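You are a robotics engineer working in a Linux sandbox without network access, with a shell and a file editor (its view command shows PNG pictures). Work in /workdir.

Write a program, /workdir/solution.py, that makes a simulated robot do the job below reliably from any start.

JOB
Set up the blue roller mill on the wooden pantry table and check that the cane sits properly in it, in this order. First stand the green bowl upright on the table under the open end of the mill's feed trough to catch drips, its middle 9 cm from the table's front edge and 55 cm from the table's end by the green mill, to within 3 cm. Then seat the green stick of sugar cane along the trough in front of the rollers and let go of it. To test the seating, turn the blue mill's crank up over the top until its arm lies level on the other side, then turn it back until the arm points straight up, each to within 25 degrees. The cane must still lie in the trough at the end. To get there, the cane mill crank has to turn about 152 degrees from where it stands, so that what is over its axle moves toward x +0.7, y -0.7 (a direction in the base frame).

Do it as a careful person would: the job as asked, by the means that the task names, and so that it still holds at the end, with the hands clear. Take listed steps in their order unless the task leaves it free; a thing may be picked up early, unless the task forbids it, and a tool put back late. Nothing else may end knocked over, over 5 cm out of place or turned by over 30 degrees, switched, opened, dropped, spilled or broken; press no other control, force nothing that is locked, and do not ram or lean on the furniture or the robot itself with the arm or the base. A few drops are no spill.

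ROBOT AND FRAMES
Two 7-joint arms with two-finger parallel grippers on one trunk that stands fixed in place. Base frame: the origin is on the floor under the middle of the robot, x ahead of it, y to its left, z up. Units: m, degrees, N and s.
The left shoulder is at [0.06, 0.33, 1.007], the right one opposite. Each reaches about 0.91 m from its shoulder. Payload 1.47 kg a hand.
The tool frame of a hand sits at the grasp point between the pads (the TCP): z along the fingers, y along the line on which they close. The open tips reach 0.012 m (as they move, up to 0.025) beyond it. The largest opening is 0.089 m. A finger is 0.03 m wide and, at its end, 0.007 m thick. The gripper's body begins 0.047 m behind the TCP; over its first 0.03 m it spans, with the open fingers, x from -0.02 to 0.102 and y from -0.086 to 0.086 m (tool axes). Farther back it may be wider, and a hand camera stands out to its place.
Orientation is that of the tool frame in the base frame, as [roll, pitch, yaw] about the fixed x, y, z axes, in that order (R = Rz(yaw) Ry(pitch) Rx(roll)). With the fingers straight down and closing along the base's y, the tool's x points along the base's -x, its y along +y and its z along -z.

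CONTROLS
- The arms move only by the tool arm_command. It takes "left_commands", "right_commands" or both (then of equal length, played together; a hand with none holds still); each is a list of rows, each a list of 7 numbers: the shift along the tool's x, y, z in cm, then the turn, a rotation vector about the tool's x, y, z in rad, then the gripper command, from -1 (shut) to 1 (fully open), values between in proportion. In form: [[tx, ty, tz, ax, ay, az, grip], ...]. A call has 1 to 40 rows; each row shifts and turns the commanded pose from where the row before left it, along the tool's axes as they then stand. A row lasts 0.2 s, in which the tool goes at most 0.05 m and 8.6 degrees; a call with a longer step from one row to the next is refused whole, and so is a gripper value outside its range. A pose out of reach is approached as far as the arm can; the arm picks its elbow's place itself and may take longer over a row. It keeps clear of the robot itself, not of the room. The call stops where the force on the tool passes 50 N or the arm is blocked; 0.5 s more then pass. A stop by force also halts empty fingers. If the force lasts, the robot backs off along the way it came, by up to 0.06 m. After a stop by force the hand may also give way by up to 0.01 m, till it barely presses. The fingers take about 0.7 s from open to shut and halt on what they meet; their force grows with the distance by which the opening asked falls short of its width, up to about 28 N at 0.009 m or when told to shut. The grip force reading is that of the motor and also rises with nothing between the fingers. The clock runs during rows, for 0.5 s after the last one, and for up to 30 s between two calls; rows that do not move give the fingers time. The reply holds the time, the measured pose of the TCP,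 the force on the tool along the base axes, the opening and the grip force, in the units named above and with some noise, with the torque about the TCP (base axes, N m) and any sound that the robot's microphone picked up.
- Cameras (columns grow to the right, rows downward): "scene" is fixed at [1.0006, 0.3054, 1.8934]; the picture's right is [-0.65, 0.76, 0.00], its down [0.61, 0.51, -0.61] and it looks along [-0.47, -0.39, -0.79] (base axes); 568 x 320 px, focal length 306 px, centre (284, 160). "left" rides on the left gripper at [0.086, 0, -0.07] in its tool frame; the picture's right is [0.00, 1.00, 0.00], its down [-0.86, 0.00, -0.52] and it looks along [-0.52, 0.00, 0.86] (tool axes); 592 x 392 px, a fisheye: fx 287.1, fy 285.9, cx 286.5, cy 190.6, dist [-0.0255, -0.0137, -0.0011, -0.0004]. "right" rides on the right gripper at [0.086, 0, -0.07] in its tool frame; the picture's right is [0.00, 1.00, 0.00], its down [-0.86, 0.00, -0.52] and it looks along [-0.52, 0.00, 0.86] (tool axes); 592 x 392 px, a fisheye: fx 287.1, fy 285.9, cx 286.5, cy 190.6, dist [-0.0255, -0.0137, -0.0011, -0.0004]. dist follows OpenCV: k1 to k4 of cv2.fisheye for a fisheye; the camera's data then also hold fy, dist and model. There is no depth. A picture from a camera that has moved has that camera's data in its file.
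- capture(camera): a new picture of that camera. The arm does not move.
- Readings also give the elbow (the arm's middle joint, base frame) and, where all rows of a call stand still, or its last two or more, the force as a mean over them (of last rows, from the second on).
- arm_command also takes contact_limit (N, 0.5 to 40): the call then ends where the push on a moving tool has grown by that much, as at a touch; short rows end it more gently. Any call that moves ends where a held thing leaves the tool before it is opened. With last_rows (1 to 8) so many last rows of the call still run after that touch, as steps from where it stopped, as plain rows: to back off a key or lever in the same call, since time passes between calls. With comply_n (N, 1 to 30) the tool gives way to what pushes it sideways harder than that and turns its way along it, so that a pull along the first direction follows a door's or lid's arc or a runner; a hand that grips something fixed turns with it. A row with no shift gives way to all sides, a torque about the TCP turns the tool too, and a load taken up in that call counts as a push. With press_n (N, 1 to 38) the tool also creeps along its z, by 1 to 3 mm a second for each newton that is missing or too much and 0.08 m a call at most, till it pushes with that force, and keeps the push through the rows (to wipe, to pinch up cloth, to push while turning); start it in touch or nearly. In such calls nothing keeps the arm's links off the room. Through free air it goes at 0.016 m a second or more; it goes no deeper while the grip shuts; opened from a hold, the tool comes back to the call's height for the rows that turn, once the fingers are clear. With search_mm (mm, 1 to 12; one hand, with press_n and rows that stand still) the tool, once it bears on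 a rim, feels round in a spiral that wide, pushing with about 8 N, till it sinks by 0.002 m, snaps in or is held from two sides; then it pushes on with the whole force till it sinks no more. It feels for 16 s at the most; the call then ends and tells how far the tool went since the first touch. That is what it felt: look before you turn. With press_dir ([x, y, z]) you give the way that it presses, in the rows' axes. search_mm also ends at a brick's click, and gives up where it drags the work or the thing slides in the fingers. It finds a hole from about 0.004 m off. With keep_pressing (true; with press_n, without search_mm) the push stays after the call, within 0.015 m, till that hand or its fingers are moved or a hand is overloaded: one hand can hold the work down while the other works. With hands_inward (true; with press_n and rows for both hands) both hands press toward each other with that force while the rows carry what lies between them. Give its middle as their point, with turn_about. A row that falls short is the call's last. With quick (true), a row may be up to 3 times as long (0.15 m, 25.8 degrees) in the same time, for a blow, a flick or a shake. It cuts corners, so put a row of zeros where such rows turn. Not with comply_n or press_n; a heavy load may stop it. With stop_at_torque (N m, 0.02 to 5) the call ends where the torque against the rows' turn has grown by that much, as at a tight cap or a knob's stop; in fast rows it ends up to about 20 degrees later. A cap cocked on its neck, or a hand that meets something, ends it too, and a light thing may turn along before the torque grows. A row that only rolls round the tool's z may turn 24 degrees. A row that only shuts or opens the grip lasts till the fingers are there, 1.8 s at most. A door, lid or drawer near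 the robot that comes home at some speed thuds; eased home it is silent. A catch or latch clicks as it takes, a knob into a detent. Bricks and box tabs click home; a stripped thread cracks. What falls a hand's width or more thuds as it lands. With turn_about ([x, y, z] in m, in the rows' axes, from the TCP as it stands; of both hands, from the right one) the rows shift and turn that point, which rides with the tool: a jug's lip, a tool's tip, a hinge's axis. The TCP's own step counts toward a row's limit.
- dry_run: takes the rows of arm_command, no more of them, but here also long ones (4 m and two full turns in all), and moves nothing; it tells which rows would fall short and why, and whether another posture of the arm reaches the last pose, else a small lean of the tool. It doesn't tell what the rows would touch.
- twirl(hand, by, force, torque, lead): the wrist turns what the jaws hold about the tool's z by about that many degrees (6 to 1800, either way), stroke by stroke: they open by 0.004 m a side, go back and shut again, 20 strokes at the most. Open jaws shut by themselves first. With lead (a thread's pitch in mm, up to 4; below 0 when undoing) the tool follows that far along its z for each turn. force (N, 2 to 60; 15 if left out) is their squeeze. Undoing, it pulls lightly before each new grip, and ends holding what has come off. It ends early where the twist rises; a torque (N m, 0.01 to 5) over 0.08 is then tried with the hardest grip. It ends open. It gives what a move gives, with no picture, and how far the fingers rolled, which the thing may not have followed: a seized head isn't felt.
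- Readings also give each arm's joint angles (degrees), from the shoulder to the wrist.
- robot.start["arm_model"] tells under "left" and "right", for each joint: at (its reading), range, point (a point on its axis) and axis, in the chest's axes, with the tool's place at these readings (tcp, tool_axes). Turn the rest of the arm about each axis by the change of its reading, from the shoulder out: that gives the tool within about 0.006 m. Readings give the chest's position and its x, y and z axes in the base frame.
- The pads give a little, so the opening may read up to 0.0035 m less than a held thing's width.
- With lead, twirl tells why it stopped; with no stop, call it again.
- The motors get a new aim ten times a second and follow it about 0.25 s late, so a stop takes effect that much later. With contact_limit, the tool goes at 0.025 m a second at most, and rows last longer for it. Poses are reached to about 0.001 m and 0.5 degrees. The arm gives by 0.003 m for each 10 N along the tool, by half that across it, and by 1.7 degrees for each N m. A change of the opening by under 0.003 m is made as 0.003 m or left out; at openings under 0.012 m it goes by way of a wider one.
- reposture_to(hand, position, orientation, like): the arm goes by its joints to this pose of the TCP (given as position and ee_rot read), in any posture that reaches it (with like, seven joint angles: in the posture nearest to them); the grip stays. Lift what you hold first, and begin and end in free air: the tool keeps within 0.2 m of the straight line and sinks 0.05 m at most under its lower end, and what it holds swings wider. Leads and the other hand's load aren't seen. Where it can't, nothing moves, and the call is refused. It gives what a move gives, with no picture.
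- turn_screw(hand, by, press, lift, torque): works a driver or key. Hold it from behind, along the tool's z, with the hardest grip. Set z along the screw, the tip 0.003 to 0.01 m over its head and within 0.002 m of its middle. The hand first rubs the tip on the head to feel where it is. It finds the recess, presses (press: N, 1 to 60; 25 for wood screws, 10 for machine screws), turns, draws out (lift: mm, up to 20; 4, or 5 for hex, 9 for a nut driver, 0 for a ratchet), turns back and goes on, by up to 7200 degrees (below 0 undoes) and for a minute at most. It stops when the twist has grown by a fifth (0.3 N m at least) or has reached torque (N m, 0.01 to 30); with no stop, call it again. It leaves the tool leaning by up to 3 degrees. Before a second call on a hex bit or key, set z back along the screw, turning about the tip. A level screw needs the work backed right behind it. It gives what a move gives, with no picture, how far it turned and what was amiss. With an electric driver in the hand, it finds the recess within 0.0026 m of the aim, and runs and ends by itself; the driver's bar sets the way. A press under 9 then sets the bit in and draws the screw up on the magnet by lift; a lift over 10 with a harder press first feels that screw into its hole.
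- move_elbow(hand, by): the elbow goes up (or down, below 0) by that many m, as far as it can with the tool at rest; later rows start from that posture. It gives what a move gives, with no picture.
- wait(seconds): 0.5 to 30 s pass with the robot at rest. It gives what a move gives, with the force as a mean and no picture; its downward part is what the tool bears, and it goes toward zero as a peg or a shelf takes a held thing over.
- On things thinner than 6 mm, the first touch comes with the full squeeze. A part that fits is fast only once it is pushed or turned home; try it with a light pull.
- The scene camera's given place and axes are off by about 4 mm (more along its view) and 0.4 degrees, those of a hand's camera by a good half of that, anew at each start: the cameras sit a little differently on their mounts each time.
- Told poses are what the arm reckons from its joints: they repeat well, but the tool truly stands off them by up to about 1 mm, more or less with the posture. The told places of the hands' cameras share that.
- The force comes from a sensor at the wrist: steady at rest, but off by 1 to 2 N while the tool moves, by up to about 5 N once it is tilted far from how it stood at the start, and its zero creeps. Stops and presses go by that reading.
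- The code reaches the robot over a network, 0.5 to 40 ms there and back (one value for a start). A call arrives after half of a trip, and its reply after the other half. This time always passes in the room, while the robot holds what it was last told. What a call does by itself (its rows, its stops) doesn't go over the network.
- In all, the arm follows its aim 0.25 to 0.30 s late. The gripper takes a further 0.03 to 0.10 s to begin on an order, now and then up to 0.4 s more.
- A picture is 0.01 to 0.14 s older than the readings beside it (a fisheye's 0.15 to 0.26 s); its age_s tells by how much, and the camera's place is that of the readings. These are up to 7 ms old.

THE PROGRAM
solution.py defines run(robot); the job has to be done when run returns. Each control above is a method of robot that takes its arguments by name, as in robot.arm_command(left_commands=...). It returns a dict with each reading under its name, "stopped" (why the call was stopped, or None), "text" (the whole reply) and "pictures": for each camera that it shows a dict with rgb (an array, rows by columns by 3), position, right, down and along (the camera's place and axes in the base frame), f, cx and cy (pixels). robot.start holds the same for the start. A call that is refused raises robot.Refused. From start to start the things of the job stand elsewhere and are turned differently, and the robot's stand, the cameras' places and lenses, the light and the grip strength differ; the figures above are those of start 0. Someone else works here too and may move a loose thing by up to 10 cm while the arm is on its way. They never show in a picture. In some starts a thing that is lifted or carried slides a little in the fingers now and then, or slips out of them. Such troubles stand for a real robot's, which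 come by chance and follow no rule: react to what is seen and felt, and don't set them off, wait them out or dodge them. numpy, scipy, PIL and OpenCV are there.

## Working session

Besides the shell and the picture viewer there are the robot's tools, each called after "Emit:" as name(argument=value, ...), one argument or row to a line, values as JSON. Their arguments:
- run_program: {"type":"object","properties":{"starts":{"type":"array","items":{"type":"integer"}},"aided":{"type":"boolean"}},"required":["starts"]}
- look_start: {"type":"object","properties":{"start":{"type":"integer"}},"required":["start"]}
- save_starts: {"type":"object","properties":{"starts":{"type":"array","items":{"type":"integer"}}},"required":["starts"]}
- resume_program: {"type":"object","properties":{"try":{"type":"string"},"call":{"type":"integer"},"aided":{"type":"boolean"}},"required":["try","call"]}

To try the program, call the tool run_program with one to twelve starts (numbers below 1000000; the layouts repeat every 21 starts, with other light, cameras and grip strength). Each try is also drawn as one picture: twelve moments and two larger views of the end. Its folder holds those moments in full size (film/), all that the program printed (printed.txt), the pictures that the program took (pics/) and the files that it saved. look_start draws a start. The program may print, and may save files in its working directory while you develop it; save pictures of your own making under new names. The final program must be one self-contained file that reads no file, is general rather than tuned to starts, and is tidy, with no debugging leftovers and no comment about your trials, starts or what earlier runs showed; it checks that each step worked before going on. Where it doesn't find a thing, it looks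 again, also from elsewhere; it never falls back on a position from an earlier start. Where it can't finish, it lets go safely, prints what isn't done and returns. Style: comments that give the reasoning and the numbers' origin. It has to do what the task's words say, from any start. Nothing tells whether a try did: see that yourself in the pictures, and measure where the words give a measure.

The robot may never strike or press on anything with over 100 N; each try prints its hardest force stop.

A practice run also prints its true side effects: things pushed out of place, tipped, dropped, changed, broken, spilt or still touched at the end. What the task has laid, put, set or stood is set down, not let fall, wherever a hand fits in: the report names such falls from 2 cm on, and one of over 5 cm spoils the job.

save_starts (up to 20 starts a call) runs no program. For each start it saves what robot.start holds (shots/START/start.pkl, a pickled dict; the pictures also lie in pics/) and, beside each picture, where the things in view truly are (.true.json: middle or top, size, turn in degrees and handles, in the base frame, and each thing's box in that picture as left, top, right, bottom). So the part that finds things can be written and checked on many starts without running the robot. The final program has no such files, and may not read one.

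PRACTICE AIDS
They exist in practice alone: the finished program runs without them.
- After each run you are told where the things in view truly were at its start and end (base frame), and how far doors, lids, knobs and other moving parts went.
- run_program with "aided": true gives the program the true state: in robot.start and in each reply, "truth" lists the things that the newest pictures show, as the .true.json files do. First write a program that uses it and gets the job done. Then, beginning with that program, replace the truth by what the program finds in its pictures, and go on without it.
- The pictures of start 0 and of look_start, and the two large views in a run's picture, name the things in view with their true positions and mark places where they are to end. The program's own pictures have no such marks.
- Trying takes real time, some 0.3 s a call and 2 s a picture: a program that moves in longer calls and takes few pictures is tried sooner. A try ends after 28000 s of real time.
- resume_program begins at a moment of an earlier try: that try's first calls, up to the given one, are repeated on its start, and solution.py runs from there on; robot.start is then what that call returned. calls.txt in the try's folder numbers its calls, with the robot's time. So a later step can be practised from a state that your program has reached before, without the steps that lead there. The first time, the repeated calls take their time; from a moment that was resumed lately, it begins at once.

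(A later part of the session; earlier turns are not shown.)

```bash
cd /workdir; sed -n 845,1262p solution.py
```

```text
# ---------------------------------------------------------------------------------- the job

class Job:
    def __init__(self, robot):
        self.robot, self.rng = robot, np.random.default_rng(0)
        self.hands = [Hand(robot, "right"), Hand(robot, "left")]
        self.hand = self.hands[0]               # the one at work; the other stays in its starting posture
        self.mill = self.place = self.bowl = self.cane = self.crank = None
        self.cane_placed = self.been_level = self.tested = False
        self.held = self.held_at = None         # the thing in the hand, as it was with the hand at that pose
        self.trail = []                         # the poses since the hand closed in on something

    # ---- what is done

    def bowl_stands(self, within=0.022):
        """The task allows 3 cm; the rest is left for the errors of seeing the bowl and its place."""
        return self.bowl is not None and np.linalg.norm((self.bowl.centre - self.place)[:2]) < within

    def cane_in_trough(self):
        return self.cane is not None and self.cane.centre[2] > TROUGH_Z

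    def cane_seated(self):
        """From afar its dark end face makes it seem up to 13 mm farther in, so the hand must have placed it."""
        return self.cane_placed and self.cane_in_trough() and self.mill.local(self.cane.centre)[0] > CANE_X - 0.018

    def undone(self):
        steps = (("standing the bowl under the trough", self.bowl_stands()),
                 ("seating the cane", self.cane_seated()), ("turning the crank over and back", self.tested))
        return [step for step, done in steps if not done]

    # ---- getting about

    def space(self, hand, without=None):
        other = self.hands[hand is self.hands[0]].arm
        centres, radii = other.balls(other.home[None], FULL_OPENING)
        mast = np.array([[-0.03, 0, z] for z in np.arange(0.75, 1.8, 0.07)])
        balls = [(centres[0], radii + 0.02), (mast, 0.06)]
        balls += [thing.balls() for thing in (self.bowl, self.cane, self.crank) if thing not in (None, without)]
        boxes = FRAME_BOXES + [ROLLER_BOX] + ROOM_BOXES + (CRANK_BOXES if self.crank is None else [])
        return Space(hand.arm, self.mill, boxes, balls, self.rng)

    def cane_passes(self, held, grip, way):
        """Whether the cane, held at this pose, passes everything by 5 mm, or no nearer than it lies now."""
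        space = self.space(self.hand, without=self.cane)
        canes = [self.cane, held] + [held.carried(grip, pose) for pose in way]
        centres, radii = zip(*(cane.balls() for cane in canes))
        gaps = space.gaps(np.array(centres), radii[0], space.boxes[:-1])    # all but the table
        return gaps.min() >= min(gaps[0], 0.005)

    def travel(self, posture):
        """Take the working arm to this posture, if it has a free way there."""
        route = self.space(self.hand).route(self.hand.joints, posture, self.hand.opening)
        for stop in route or []:
            self.hand.assume(stop)
        return route is not None

    def begin(self, options, opening, without=None):
        """Bring the better hand to the start of the best option, and return that option."""
        plans = []
        for hand in self.hands:
            near = [option for option in options
                    if max(np.linalg.norm(p - hand.arm.points[0]) for p, _ in option.path) < 0.92]      # its reach
            best = near and self.space(hand, without).choose(
                [option.path for option in near], [option.penalty for option in near], hand.joints, opening)
            if best:
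                plans.append((best[0] + 0.5 * (hand is not self.hand), hand, near[best[1]], best[2]))
        for _, hand, option, posture in sorted(plans, key=lambda plan: plan[0]):
            if hand is not self.hand and self.travel(self.hand.arm.home):
                self.hand = hand
            if hand is self.hand and self.travel(posture):
                hand.grip(opening)
                return option
        raise Failed("neither arm has room for the next move")

    # ---- looking

    def views_from(self, lookouts):
        """A view from each lookout, or from near it, that an arm can reach."""
        for eye, target in lookouts:
            options = []
            for *offset, down in itertools.product((0, -0.05, -0.1), (0, -0.06), (0, -0.05), (1, -1)):
                # With the camera on the robot's side, the fingers don't hide the table's edge.
                pose = camera_pose(self.mill.base(np.add(eye, offset)), self.mill.base(target), down * self.mill.inward)
                options.append(Option(10 * np.linalg.norm(offset) + 1 - down, [pose]))
            try:
                self.begin(options, FULL_OPENING)
            except Failed:
                continue
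            yield self.hand.look()

    def first_views(self):
        """Views for as long as nothing is known of the room: the hands only turn where they stand."""
        yield View(self.robot.capture(camera="scene")["pictures"]["scene"])
        for hand in self.hands:
            position, axes = start = hand.aim
            views = []
            for yaw in np.radians([-40, 0, 40]):
                hand.move([(position, turn(yaw * UP) @ turn([0, -0.4, 0]) @ axes)])
                views.append(hand.look())
            hand.move([start])
            yield from views

    def survey(self):
        """Measure the mill from near by and find bowl and cane, from further lookouts if need be."""
        self.mill = self.mill or next(filter(None, map(find_mill, self.first_views())), None)
        if self.mill is None:
            raise Failed("the blue mill isn't to be seen")
        bowl = cane = None
        for view in self.views_from([OVERVIEW] + SIDE_VIEWS):
            mill = refit_mill(view, self.mill, 0.03)
            if self.place is None:
                mill = mill or find_mill(view)
                if mill is None:
                    continue
                mill = refit_mill(view, mill) or mill
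                self.mill = Frame(*mill.values[:3])
                # The place is given twice, by the trough and by the table's edges; they check each other.
                self.place, measured = self.mill.base(UNDER_TROUGH), find_bowl_place(view, mill)
                if measured is not None and np.linalg.norm(measured - self.place) < 0.02:
                    self.place = (self.place + measured) / 2
            mill = mill or self.mill
            bowl = bowl or find_bowl(view, mill)
            cane = cane or find_cane_in_trough(view, mill) or find_cane(view, mill)
            if bowl and cane:
                break
        else:
            if self.place is None:
                raise Failed("the blue mill can't be measured from near by")
            view = View(self.robot.capture(camera="scene")["pictures"]["scene"])
            bowl, cane = bowl or find_bowl(view, self.mill), cane or find_cane(view, self.mill)
        self.bowl, self.cane = bowl, cane

    def measure_crank(self, views):
        for view in views:
            crank = find_crank(view, refit_mill(view, self.mill) or self.mill)
            if crank:
                self.crank = Crank([*self.mill.values, crank.angle])
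                return
        raise Failed("the crank isn't to be seen")

    # ---- handling

    def check_hold(self, kind):
        low, high = HOLDING[kind]
        if not low < self.hand.width < high:
            raise Failed(f"the {kind.name} isn't properly in the hand")

    def close_on(self, kind, pose):
        """Take hold at this pose. Returns what the force sensor read there with the hand still empty."""
        self.trail = [pose]
        if self.hand.move([pose], contact_limit=5):
            raise Failed(f"the fingers met something on their way to the {kind.name}")
        unloaded = self.hand.force
        self.hand.grip(0)
        self.check_hold(kind)
        return unloaded

    def take(self, thing, grip, find):
        """Close in on a loose thing. It is found anew on the way, as someone may have moved it."""
        for gap in (0.06, 0.04, None):
            seen = find(self.hand.look(), self.mill)
            if seen is None or np.linalg.norm(grip(seen)[0] - grip(thing)[0]) > 0.02:
                raise Failed(f"the {thing.name} isn't where it was")
            thing = seen
            if gap:
                self.trail = [grip(thing)]
                if self.hand.move([backed(grip(thing), gap)], contact_limit=8):
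                    raise Failed(f"the hand met something on its way to the {thing.name}")
        self.close_on(type(thing), grip(thing))
        self.held, self.held_at = thing, self.hand.pose

    def carry(self, poses, **limits):
        stopped = self.hand.move(poses, step=0.02, **limits)
        self.check_hold(type(self.held))
        if stopped:
            raise Failed(f"the {self.held.name} met something on its way")
        self.trail += poses

    def corrected(self, put, goal, view):
        """The pose near the planned one that brings the held cane onto the goal, however it has slid."""
        self.check_hold(Cane)
        seen = refit_cane(view, self.held.carried(self.held_at, self.hand.pose))
        if seen:
            self.held, self.held_at = seen, self.hand.pose
        axis = self.held.carried(self.held_at, put).axis
        spin = np.cross(axis, goal.axis) * np.sign(axis @ goal.axis)
        sine = np.linalg.norm(spin) + 1e-9
        excess = max(np.arcsin(min(sine, 1)) - np.radians(3), 0)        # one view tells a lean to 3 degrees
        put = put[0], turn(spin / sine * excess) @ put[1]
        return shifted(put, goal.centre - self.held.carried(self.held_at, put).centre)

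    def lower(self, put):
        """Go down until the held thing bears on something; returns how far above put that is."""
        for _ in range(2):                      # the sensor's noise may pass for a touch, but hardly twice
            self.hand.move([shifted(put, -0.012 * UP)], step=0.004, contact_limit=3)
            height = self.hand.pose[0][2] - put[0][2]
            if height < 0.009:
                break
        return height

    def release(self, opening, way_out):
        self.hand.grip(opening)
        self.held, self.trail = None, []
        self.hand.move(way_out)

    def let_go(self):
        """Leave an unfinished step: set a held thing down where it was taken, open and draw back."""
        if self.held is not None and self.hand.width > EMPTY:
            self.hand.move(self.trail[:0:-1], step=0.02)
            self.lower(self.trail[0])
        if self.trail:
            squeezing = self.hand.opening == 0 and self.hand.width > EMPTY
            self.hand.grip(min(self.hand.width + 0.02, FULL_OPENING) if squeezing else self.hand.opening)
            self.hand.move([backed(self.hand.pose, 0.06)], contact_limit=10)
        self.held, self.trail = None, []

    # ---- the three steps

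    def stand_bowl(self):
        if self.bowl is None:
            raise Failed("the bowl isn't to be seen upright on the table")
        goal, lift = Bowl([*(self.place + BOWL_HEIGHT * UP), *UP]), 0.03 * UP       # just clears the lying cane
        # The bowl first comes forward, to 3.5 cm in front of the mill's legs, and only then goes across.
        forward = min(-0.02 - self.mill.local(self.bowl.centre)[0], 0) * self.mill.inward
        options = []
        for first, tilt, side, last in itertools.product(range(-30, 121, 15), range(0, 51, 10), (1, -1), (0, 25, 50)):
            # A stronger lean reaches farther, but tips the bowl by as much until it is levelled again,
            # so its penalty grows steeply.
            grip = partial(bowl_grip, heading(self.mill.yaw + np.radians(first)), BOWL_TILT + np.radians(tilt), side)
            put = bowl_grip(heading(self.mill.yaw + np.radians(last)), BOWL_TILT, side, goal)
            at = grip(self.bowl)
            clear = shifted(at, lift + forward)
            path = [backed(at, STAND_OFF), backed(at, 0.04), at] + between(shifted(at, 0.4 * lift), clear, 2)
            path += between(clear, shifted(put, lift), 6) + [put, backed(put, STAND_OFF)]
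            options.append(Option((tilt / 20) ** 2 + 0.02 * tilt, path, grip, put))
        option = self.begin(options, 0.04, without=self.bowl)

        self.take(self.bowl, option.grip, find_bowl)
        self.bowl, at = None, self.trail[0]
        self.carry([shifted(at, 0.4 * lift), shifted(at, lift + forward)])
        self.carry([shifted(option.put, lift)])
        if self.lower(option.put) > 0.018:
            raise Failed("the bowl doesn't come down on the table")
        self.release(0.03, [backed(self.hand.pose, STAND_OFF)])
        self.bowl = find_bowl(self.hand.look(), self.mill)
        if not self.bowl_stands(within=0.015):
            raise Failed("the bowl doesn't stand in its place")

    def shift_cane(self):
        """Move a cane that lies too awkwardly to be seated onto the free stretch between the two mills.

        To get round the trough the hand may come askew by 30 degrees: the pads turn the cane as they shut.
        """
        options = []
        for sign, back, skew in itertools.product((1, -1), (-0.04, 0, 0.04), np.radians([0, -30, 30])):
            toward = sign * self.cane.axis
            squared = turned_cane(toward, back, skew, self.cane)
            for tilt, yaw, lift in itertools.product(np.radians([0, 20, 40, 55]), np.radians([0, 45]), (0.02, 0.08)):
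                goal = Cane([*self.mill.base([-0.06, 0.2, TABLE_Z + CANE_RADIUS]), *heading(self.mill.yaw + yaw)])
                grip = partial(cane_grip, toward, tilt, back, skew=skew)
                at, put = grip(self.cane), cane_grip(squared.axis, tilt, back, goal)
                corners = [shifted(at, lift * UP), shifted(put, lift * UP)]
                way = corners[:1] + between(*corners, 6)
                if self.cane_passes(squared, at, way):
                    path = [backed(at, STAND_OFF), backed(at, 0.04), at, *way, put, backed(put, STAND_OFF)]
                    penalty = tilt + yaw + 2 * abs(skew) + 10 * (abs(back) + lift)      # the plainest way wins
                    options.append(Option(penalty, path, grip, put, corners))
        option = self.begin(options, 0.075, without=self.cane)
        self.take(self.cane, option.grip, find_cane)
        self.cane = None
        self.carry(option.way)
        self.lower(option.put)
        self.release(0.045, [backed(self.hand.pose, STAND_OFF)])

    def seat_cane(self):
        # The cane is carried low to the trough's side and turned there, as far as the arm allows, so that it
        # isn't held high near the table's edge. It comes over the trough 18 mm above the walls and 3 cm
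        # farther from the rollers.
        over = 0.035 * UP - 0.03 * self.mill.inward
        beside = np.copysign(0.13, self.mill.local(self.cane.centre)[1]) * self.mill.along + over - 0.18 * UP
        options, tilts = [], np.radians([22, 30, 38, 46])
        for sign, tilt, back, quarters in itertools.product((1, -1), tilts, (0.03, 0.045), (1, 2, 3, 4)):
            grip = partial(cane_grip, sign * self.cane.axis, tilt, back)
            at, put = grip(self.cane), cane_grip(self.mill.inward, tilt, back, seated_cane(self.mill))
            low = shifted(at, 0.04 * UP)
            turned = between(low, shifted(put, beside), 4)[quarters - 1]
            high = shifted(turned, 0.18 * UP)
            way = [low] + between(low, turned, 6) + between(turned, high, 4) + between(high, shifted(put, over), 6)
            if self.cane_passes(self.cane, at, way):
                # The nearer to the middle and the more upright the grip, the less the cane's weight turns it.
                path = [backed(at, STAND_OFF), backed(at, 0.04), at, *way, put, backed(shifted(put, 0.025 * UP), 0.06)]
                options.append(Option(1.7 * tilt + 10 * back - 0.4 * quarters, path, grip, put, [turned, high]))
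        try:
            option = self.begin(options, 0.055, without=self.cane)
        except Failed:
            self.shift_cane()
            raise                               # the next attempt finds it in its new place

        self.take(self.cane, option.grip, find_cane)
        self.cane = None
        turned, high = option.way
        self.carry([shifted(self.trail[0], 0.04 * UP), turned])
        self.carry([high, shifted(self.corrected(option.put, seated_cane(self.mill), self.hand.look()), over)])

        # With the cane between them the tips have 4 mm to each wall. Cane and trough are taken from
        # the same picture, so that the camera's own error drops out.
        def aligned():
            view = self.hand.look()
            mill = refit_mill(view, self.mill) or self.mill
            return self.corrected(option.put, seated_cane(Frame(*mill.values[:3])), view)

        for _ in range(3):
            self.carry([shifted(aligned(), 0.018 * UP)], contact_limit=5)
            height = self.lower(aligned())
            if height < 0.009:                  # on the walls, the tips would stand 13 mm too high
                break
            self.carry([shifted(self.hand.pose, 0.015 * UP)])
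        else:
            raise Failed("the cane doesn't go into the trough")
        above = shifted(self.hand.pose, 0.025 * UP)
        self.release(0.031, [above, backed(above, 0.06)])       # wider, the tips would press on the walls
        self.check_seating()

    def push_cane(self):
        """Push home a cane that lies too far out in the trough, with the shut fingertips on its rear end."""
        start = min(self.mill.local(self.cane.centre)[0], CANE_X) - 0.025       # twice the error of seeing it
        options = []
        for tilt in np.radians([22, 30, 38]):
            behind = CANE_LENGTH / 2 + 0.015 * np.cos(tilt)     # the tips' leading edge is on the end face
            first, last = (shifted(cane_grip(self.mill.inward, tilt, behind, seated_cane(self.mill, x)), 0.003 * UP)
                           for x in (start, CANE_X))
            above = shifted(last, 0.025 * UP - 0.01 * self.mill.inward)
            options.append(Option(tilt, [shifted(first, 0.06 * UP), first, last, above, backed(above, 0.06)]))
        path = self.begin(options, 0, without=self.cane).path
        self.trail = path[1:2]
        if self.hand.move(path[1:3], step=0.01, contact_limit=6):
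            raise Failed("the cane can't be pushed along the trough")
        self.release(0, path[3:])
        self.hand.grip(0.031)                   # to see between the fingers
        self.check_seating()

    def check_seating(self):
        self.cane_placed = True
        view = self.hand.look()
        mill = refit_mill(view, self.mill) or self.mill
        self.mill = Frame(*mill.values[:3])     # seen from this near, it is good to 2 mm
        self.cane = find_cane_in_trough(view, mill)
        if not self.cane_seated():
            raise Failed("the cane doesn't lie in its place in the trough")
        self.measure_crank(itertools.chain([view], self.views_from(CRANK_VIEWS)))

    def test_crank(self):
        if self.crank is None:
            self.measure_crank(self.views_from(CRANK_VIEWS))
        # From the trough's side the way to LEVEL leads over the top.
        stops = [self.crank.angle] + ([] if self.been_level else [LEVEL]) + [UPRIGHT]
        options = []
        for *tilts, slant in np.radians(list(itertools.product((-15, 0, 15, 30), (15, 30, 45), (24, 30, 36, 42)))):
            strokes = crank_strokes(self.mill, stops, tilts, slant)
            path = strokes[0][1][:1]
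            for _, poses in strokes:
                path += between(path[-1], poses[0], 3) + poses[1:]
            options.append(Option(slant, [backed(path[0], 0.08), *path, backed(path[-1], 0.07)], strokes))
        strokes = self.begin(options, 0.055, without=self.crank).grip

        hand, slack = self.hand, np.zeros(3)
        for angles, poses in strokes:
            unloaded = self.close_on(Crank, shifted(poses[0], slack))
            for angle, pose in zip(angles[1:], poses[1:]):
                # The axle's place is known to a few mm only. So the hand gives way to any pull along
                # the crank's arm, by about the robot arm's own 0.2 mm for each N.
                slack += 0.0002 * ((hand.force - unloaded) @ self.crank.axis) * self.crank.axis
                slack /= max(1, np.linalg.norm(slack) / 0.01)
                stopped = hand.move([shifted(pose, slack)], contact_limit=25)
                self.crank = None               # unknown, unless the handle has come along
                self.check_hold(Crank)
                if stopped:
                    raise Failed("the crank doesn't turn freely")
                self.crank = Crank([*self.mill.values, angle])
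            self.been_level |= angles[-1] == LEVEL      # the pads on the handle place it to within 10 degrees
            hand.grip(0.038)                    # 8 mm to each side; the crank stays by its own friction
        self.release(0.05, [backed(hand.pose, 0.07)])
        self.measure_crank(self.views_from(CRANK_VIEWS))
        self.tested = abs(self.crank.angle - UPRIGHT) < np.radians(15)      # the task allows 25

    def advance(self):
        """Look everything over and do, in their order, the steps that are open. True if none was."""
        self.survey()
        if not self.undone():
            return True
        if not self.bowl_stands():
            self.stand_bowl()
        if not self.cane_seated():
            if self.cane is None:
                raise Failed("the cane isn't to be seen on the table or in the trough")
            self.cane_placed = self.been_level = self.tested = False    # a test only counts for the cane as it lies
            if self.cane_in_trough():
                self.push_cane()
            else:
                self.seat_cane()
        if not self.tested:
            self.test_crank()
        return False


def run(robot):
    job, trouble = Job(robot), None
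    for _ in range(ATTEMPTS):
        try:
            if job.advance():
                print("Done: the bowl stands in its place, the cane lies in the trough, the crank went over and back.")
                return
        except Failed as failure:
            trouble = failure
        finally:
            job.let_go()
    print(f"Not done: {', '.join(job.undone()) or 'the last look over the work'}. Last trouble: {trouble}.")
```

View /workdir/runs/018_start902344/film.png

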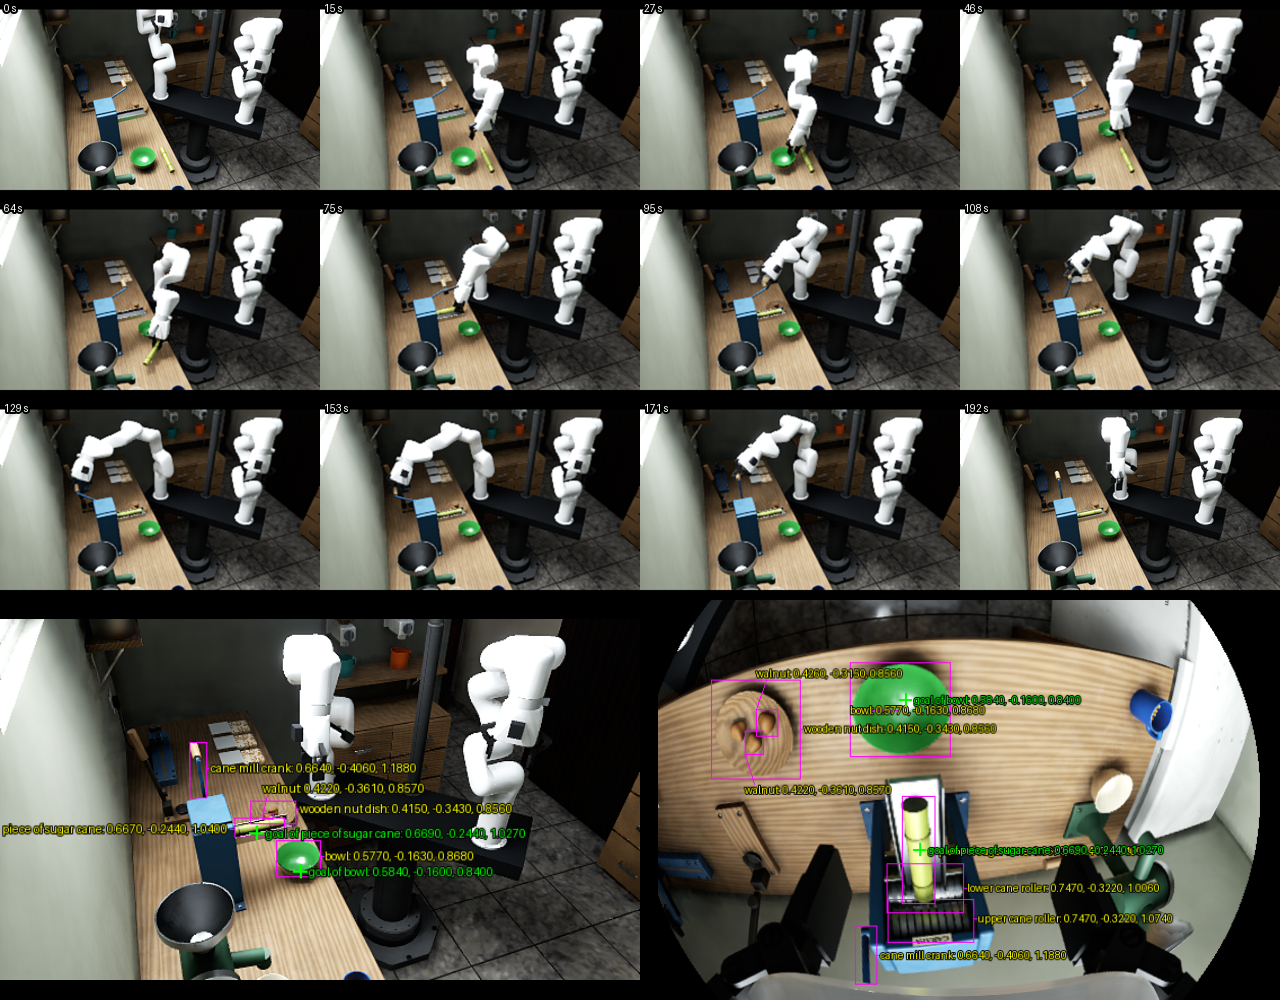

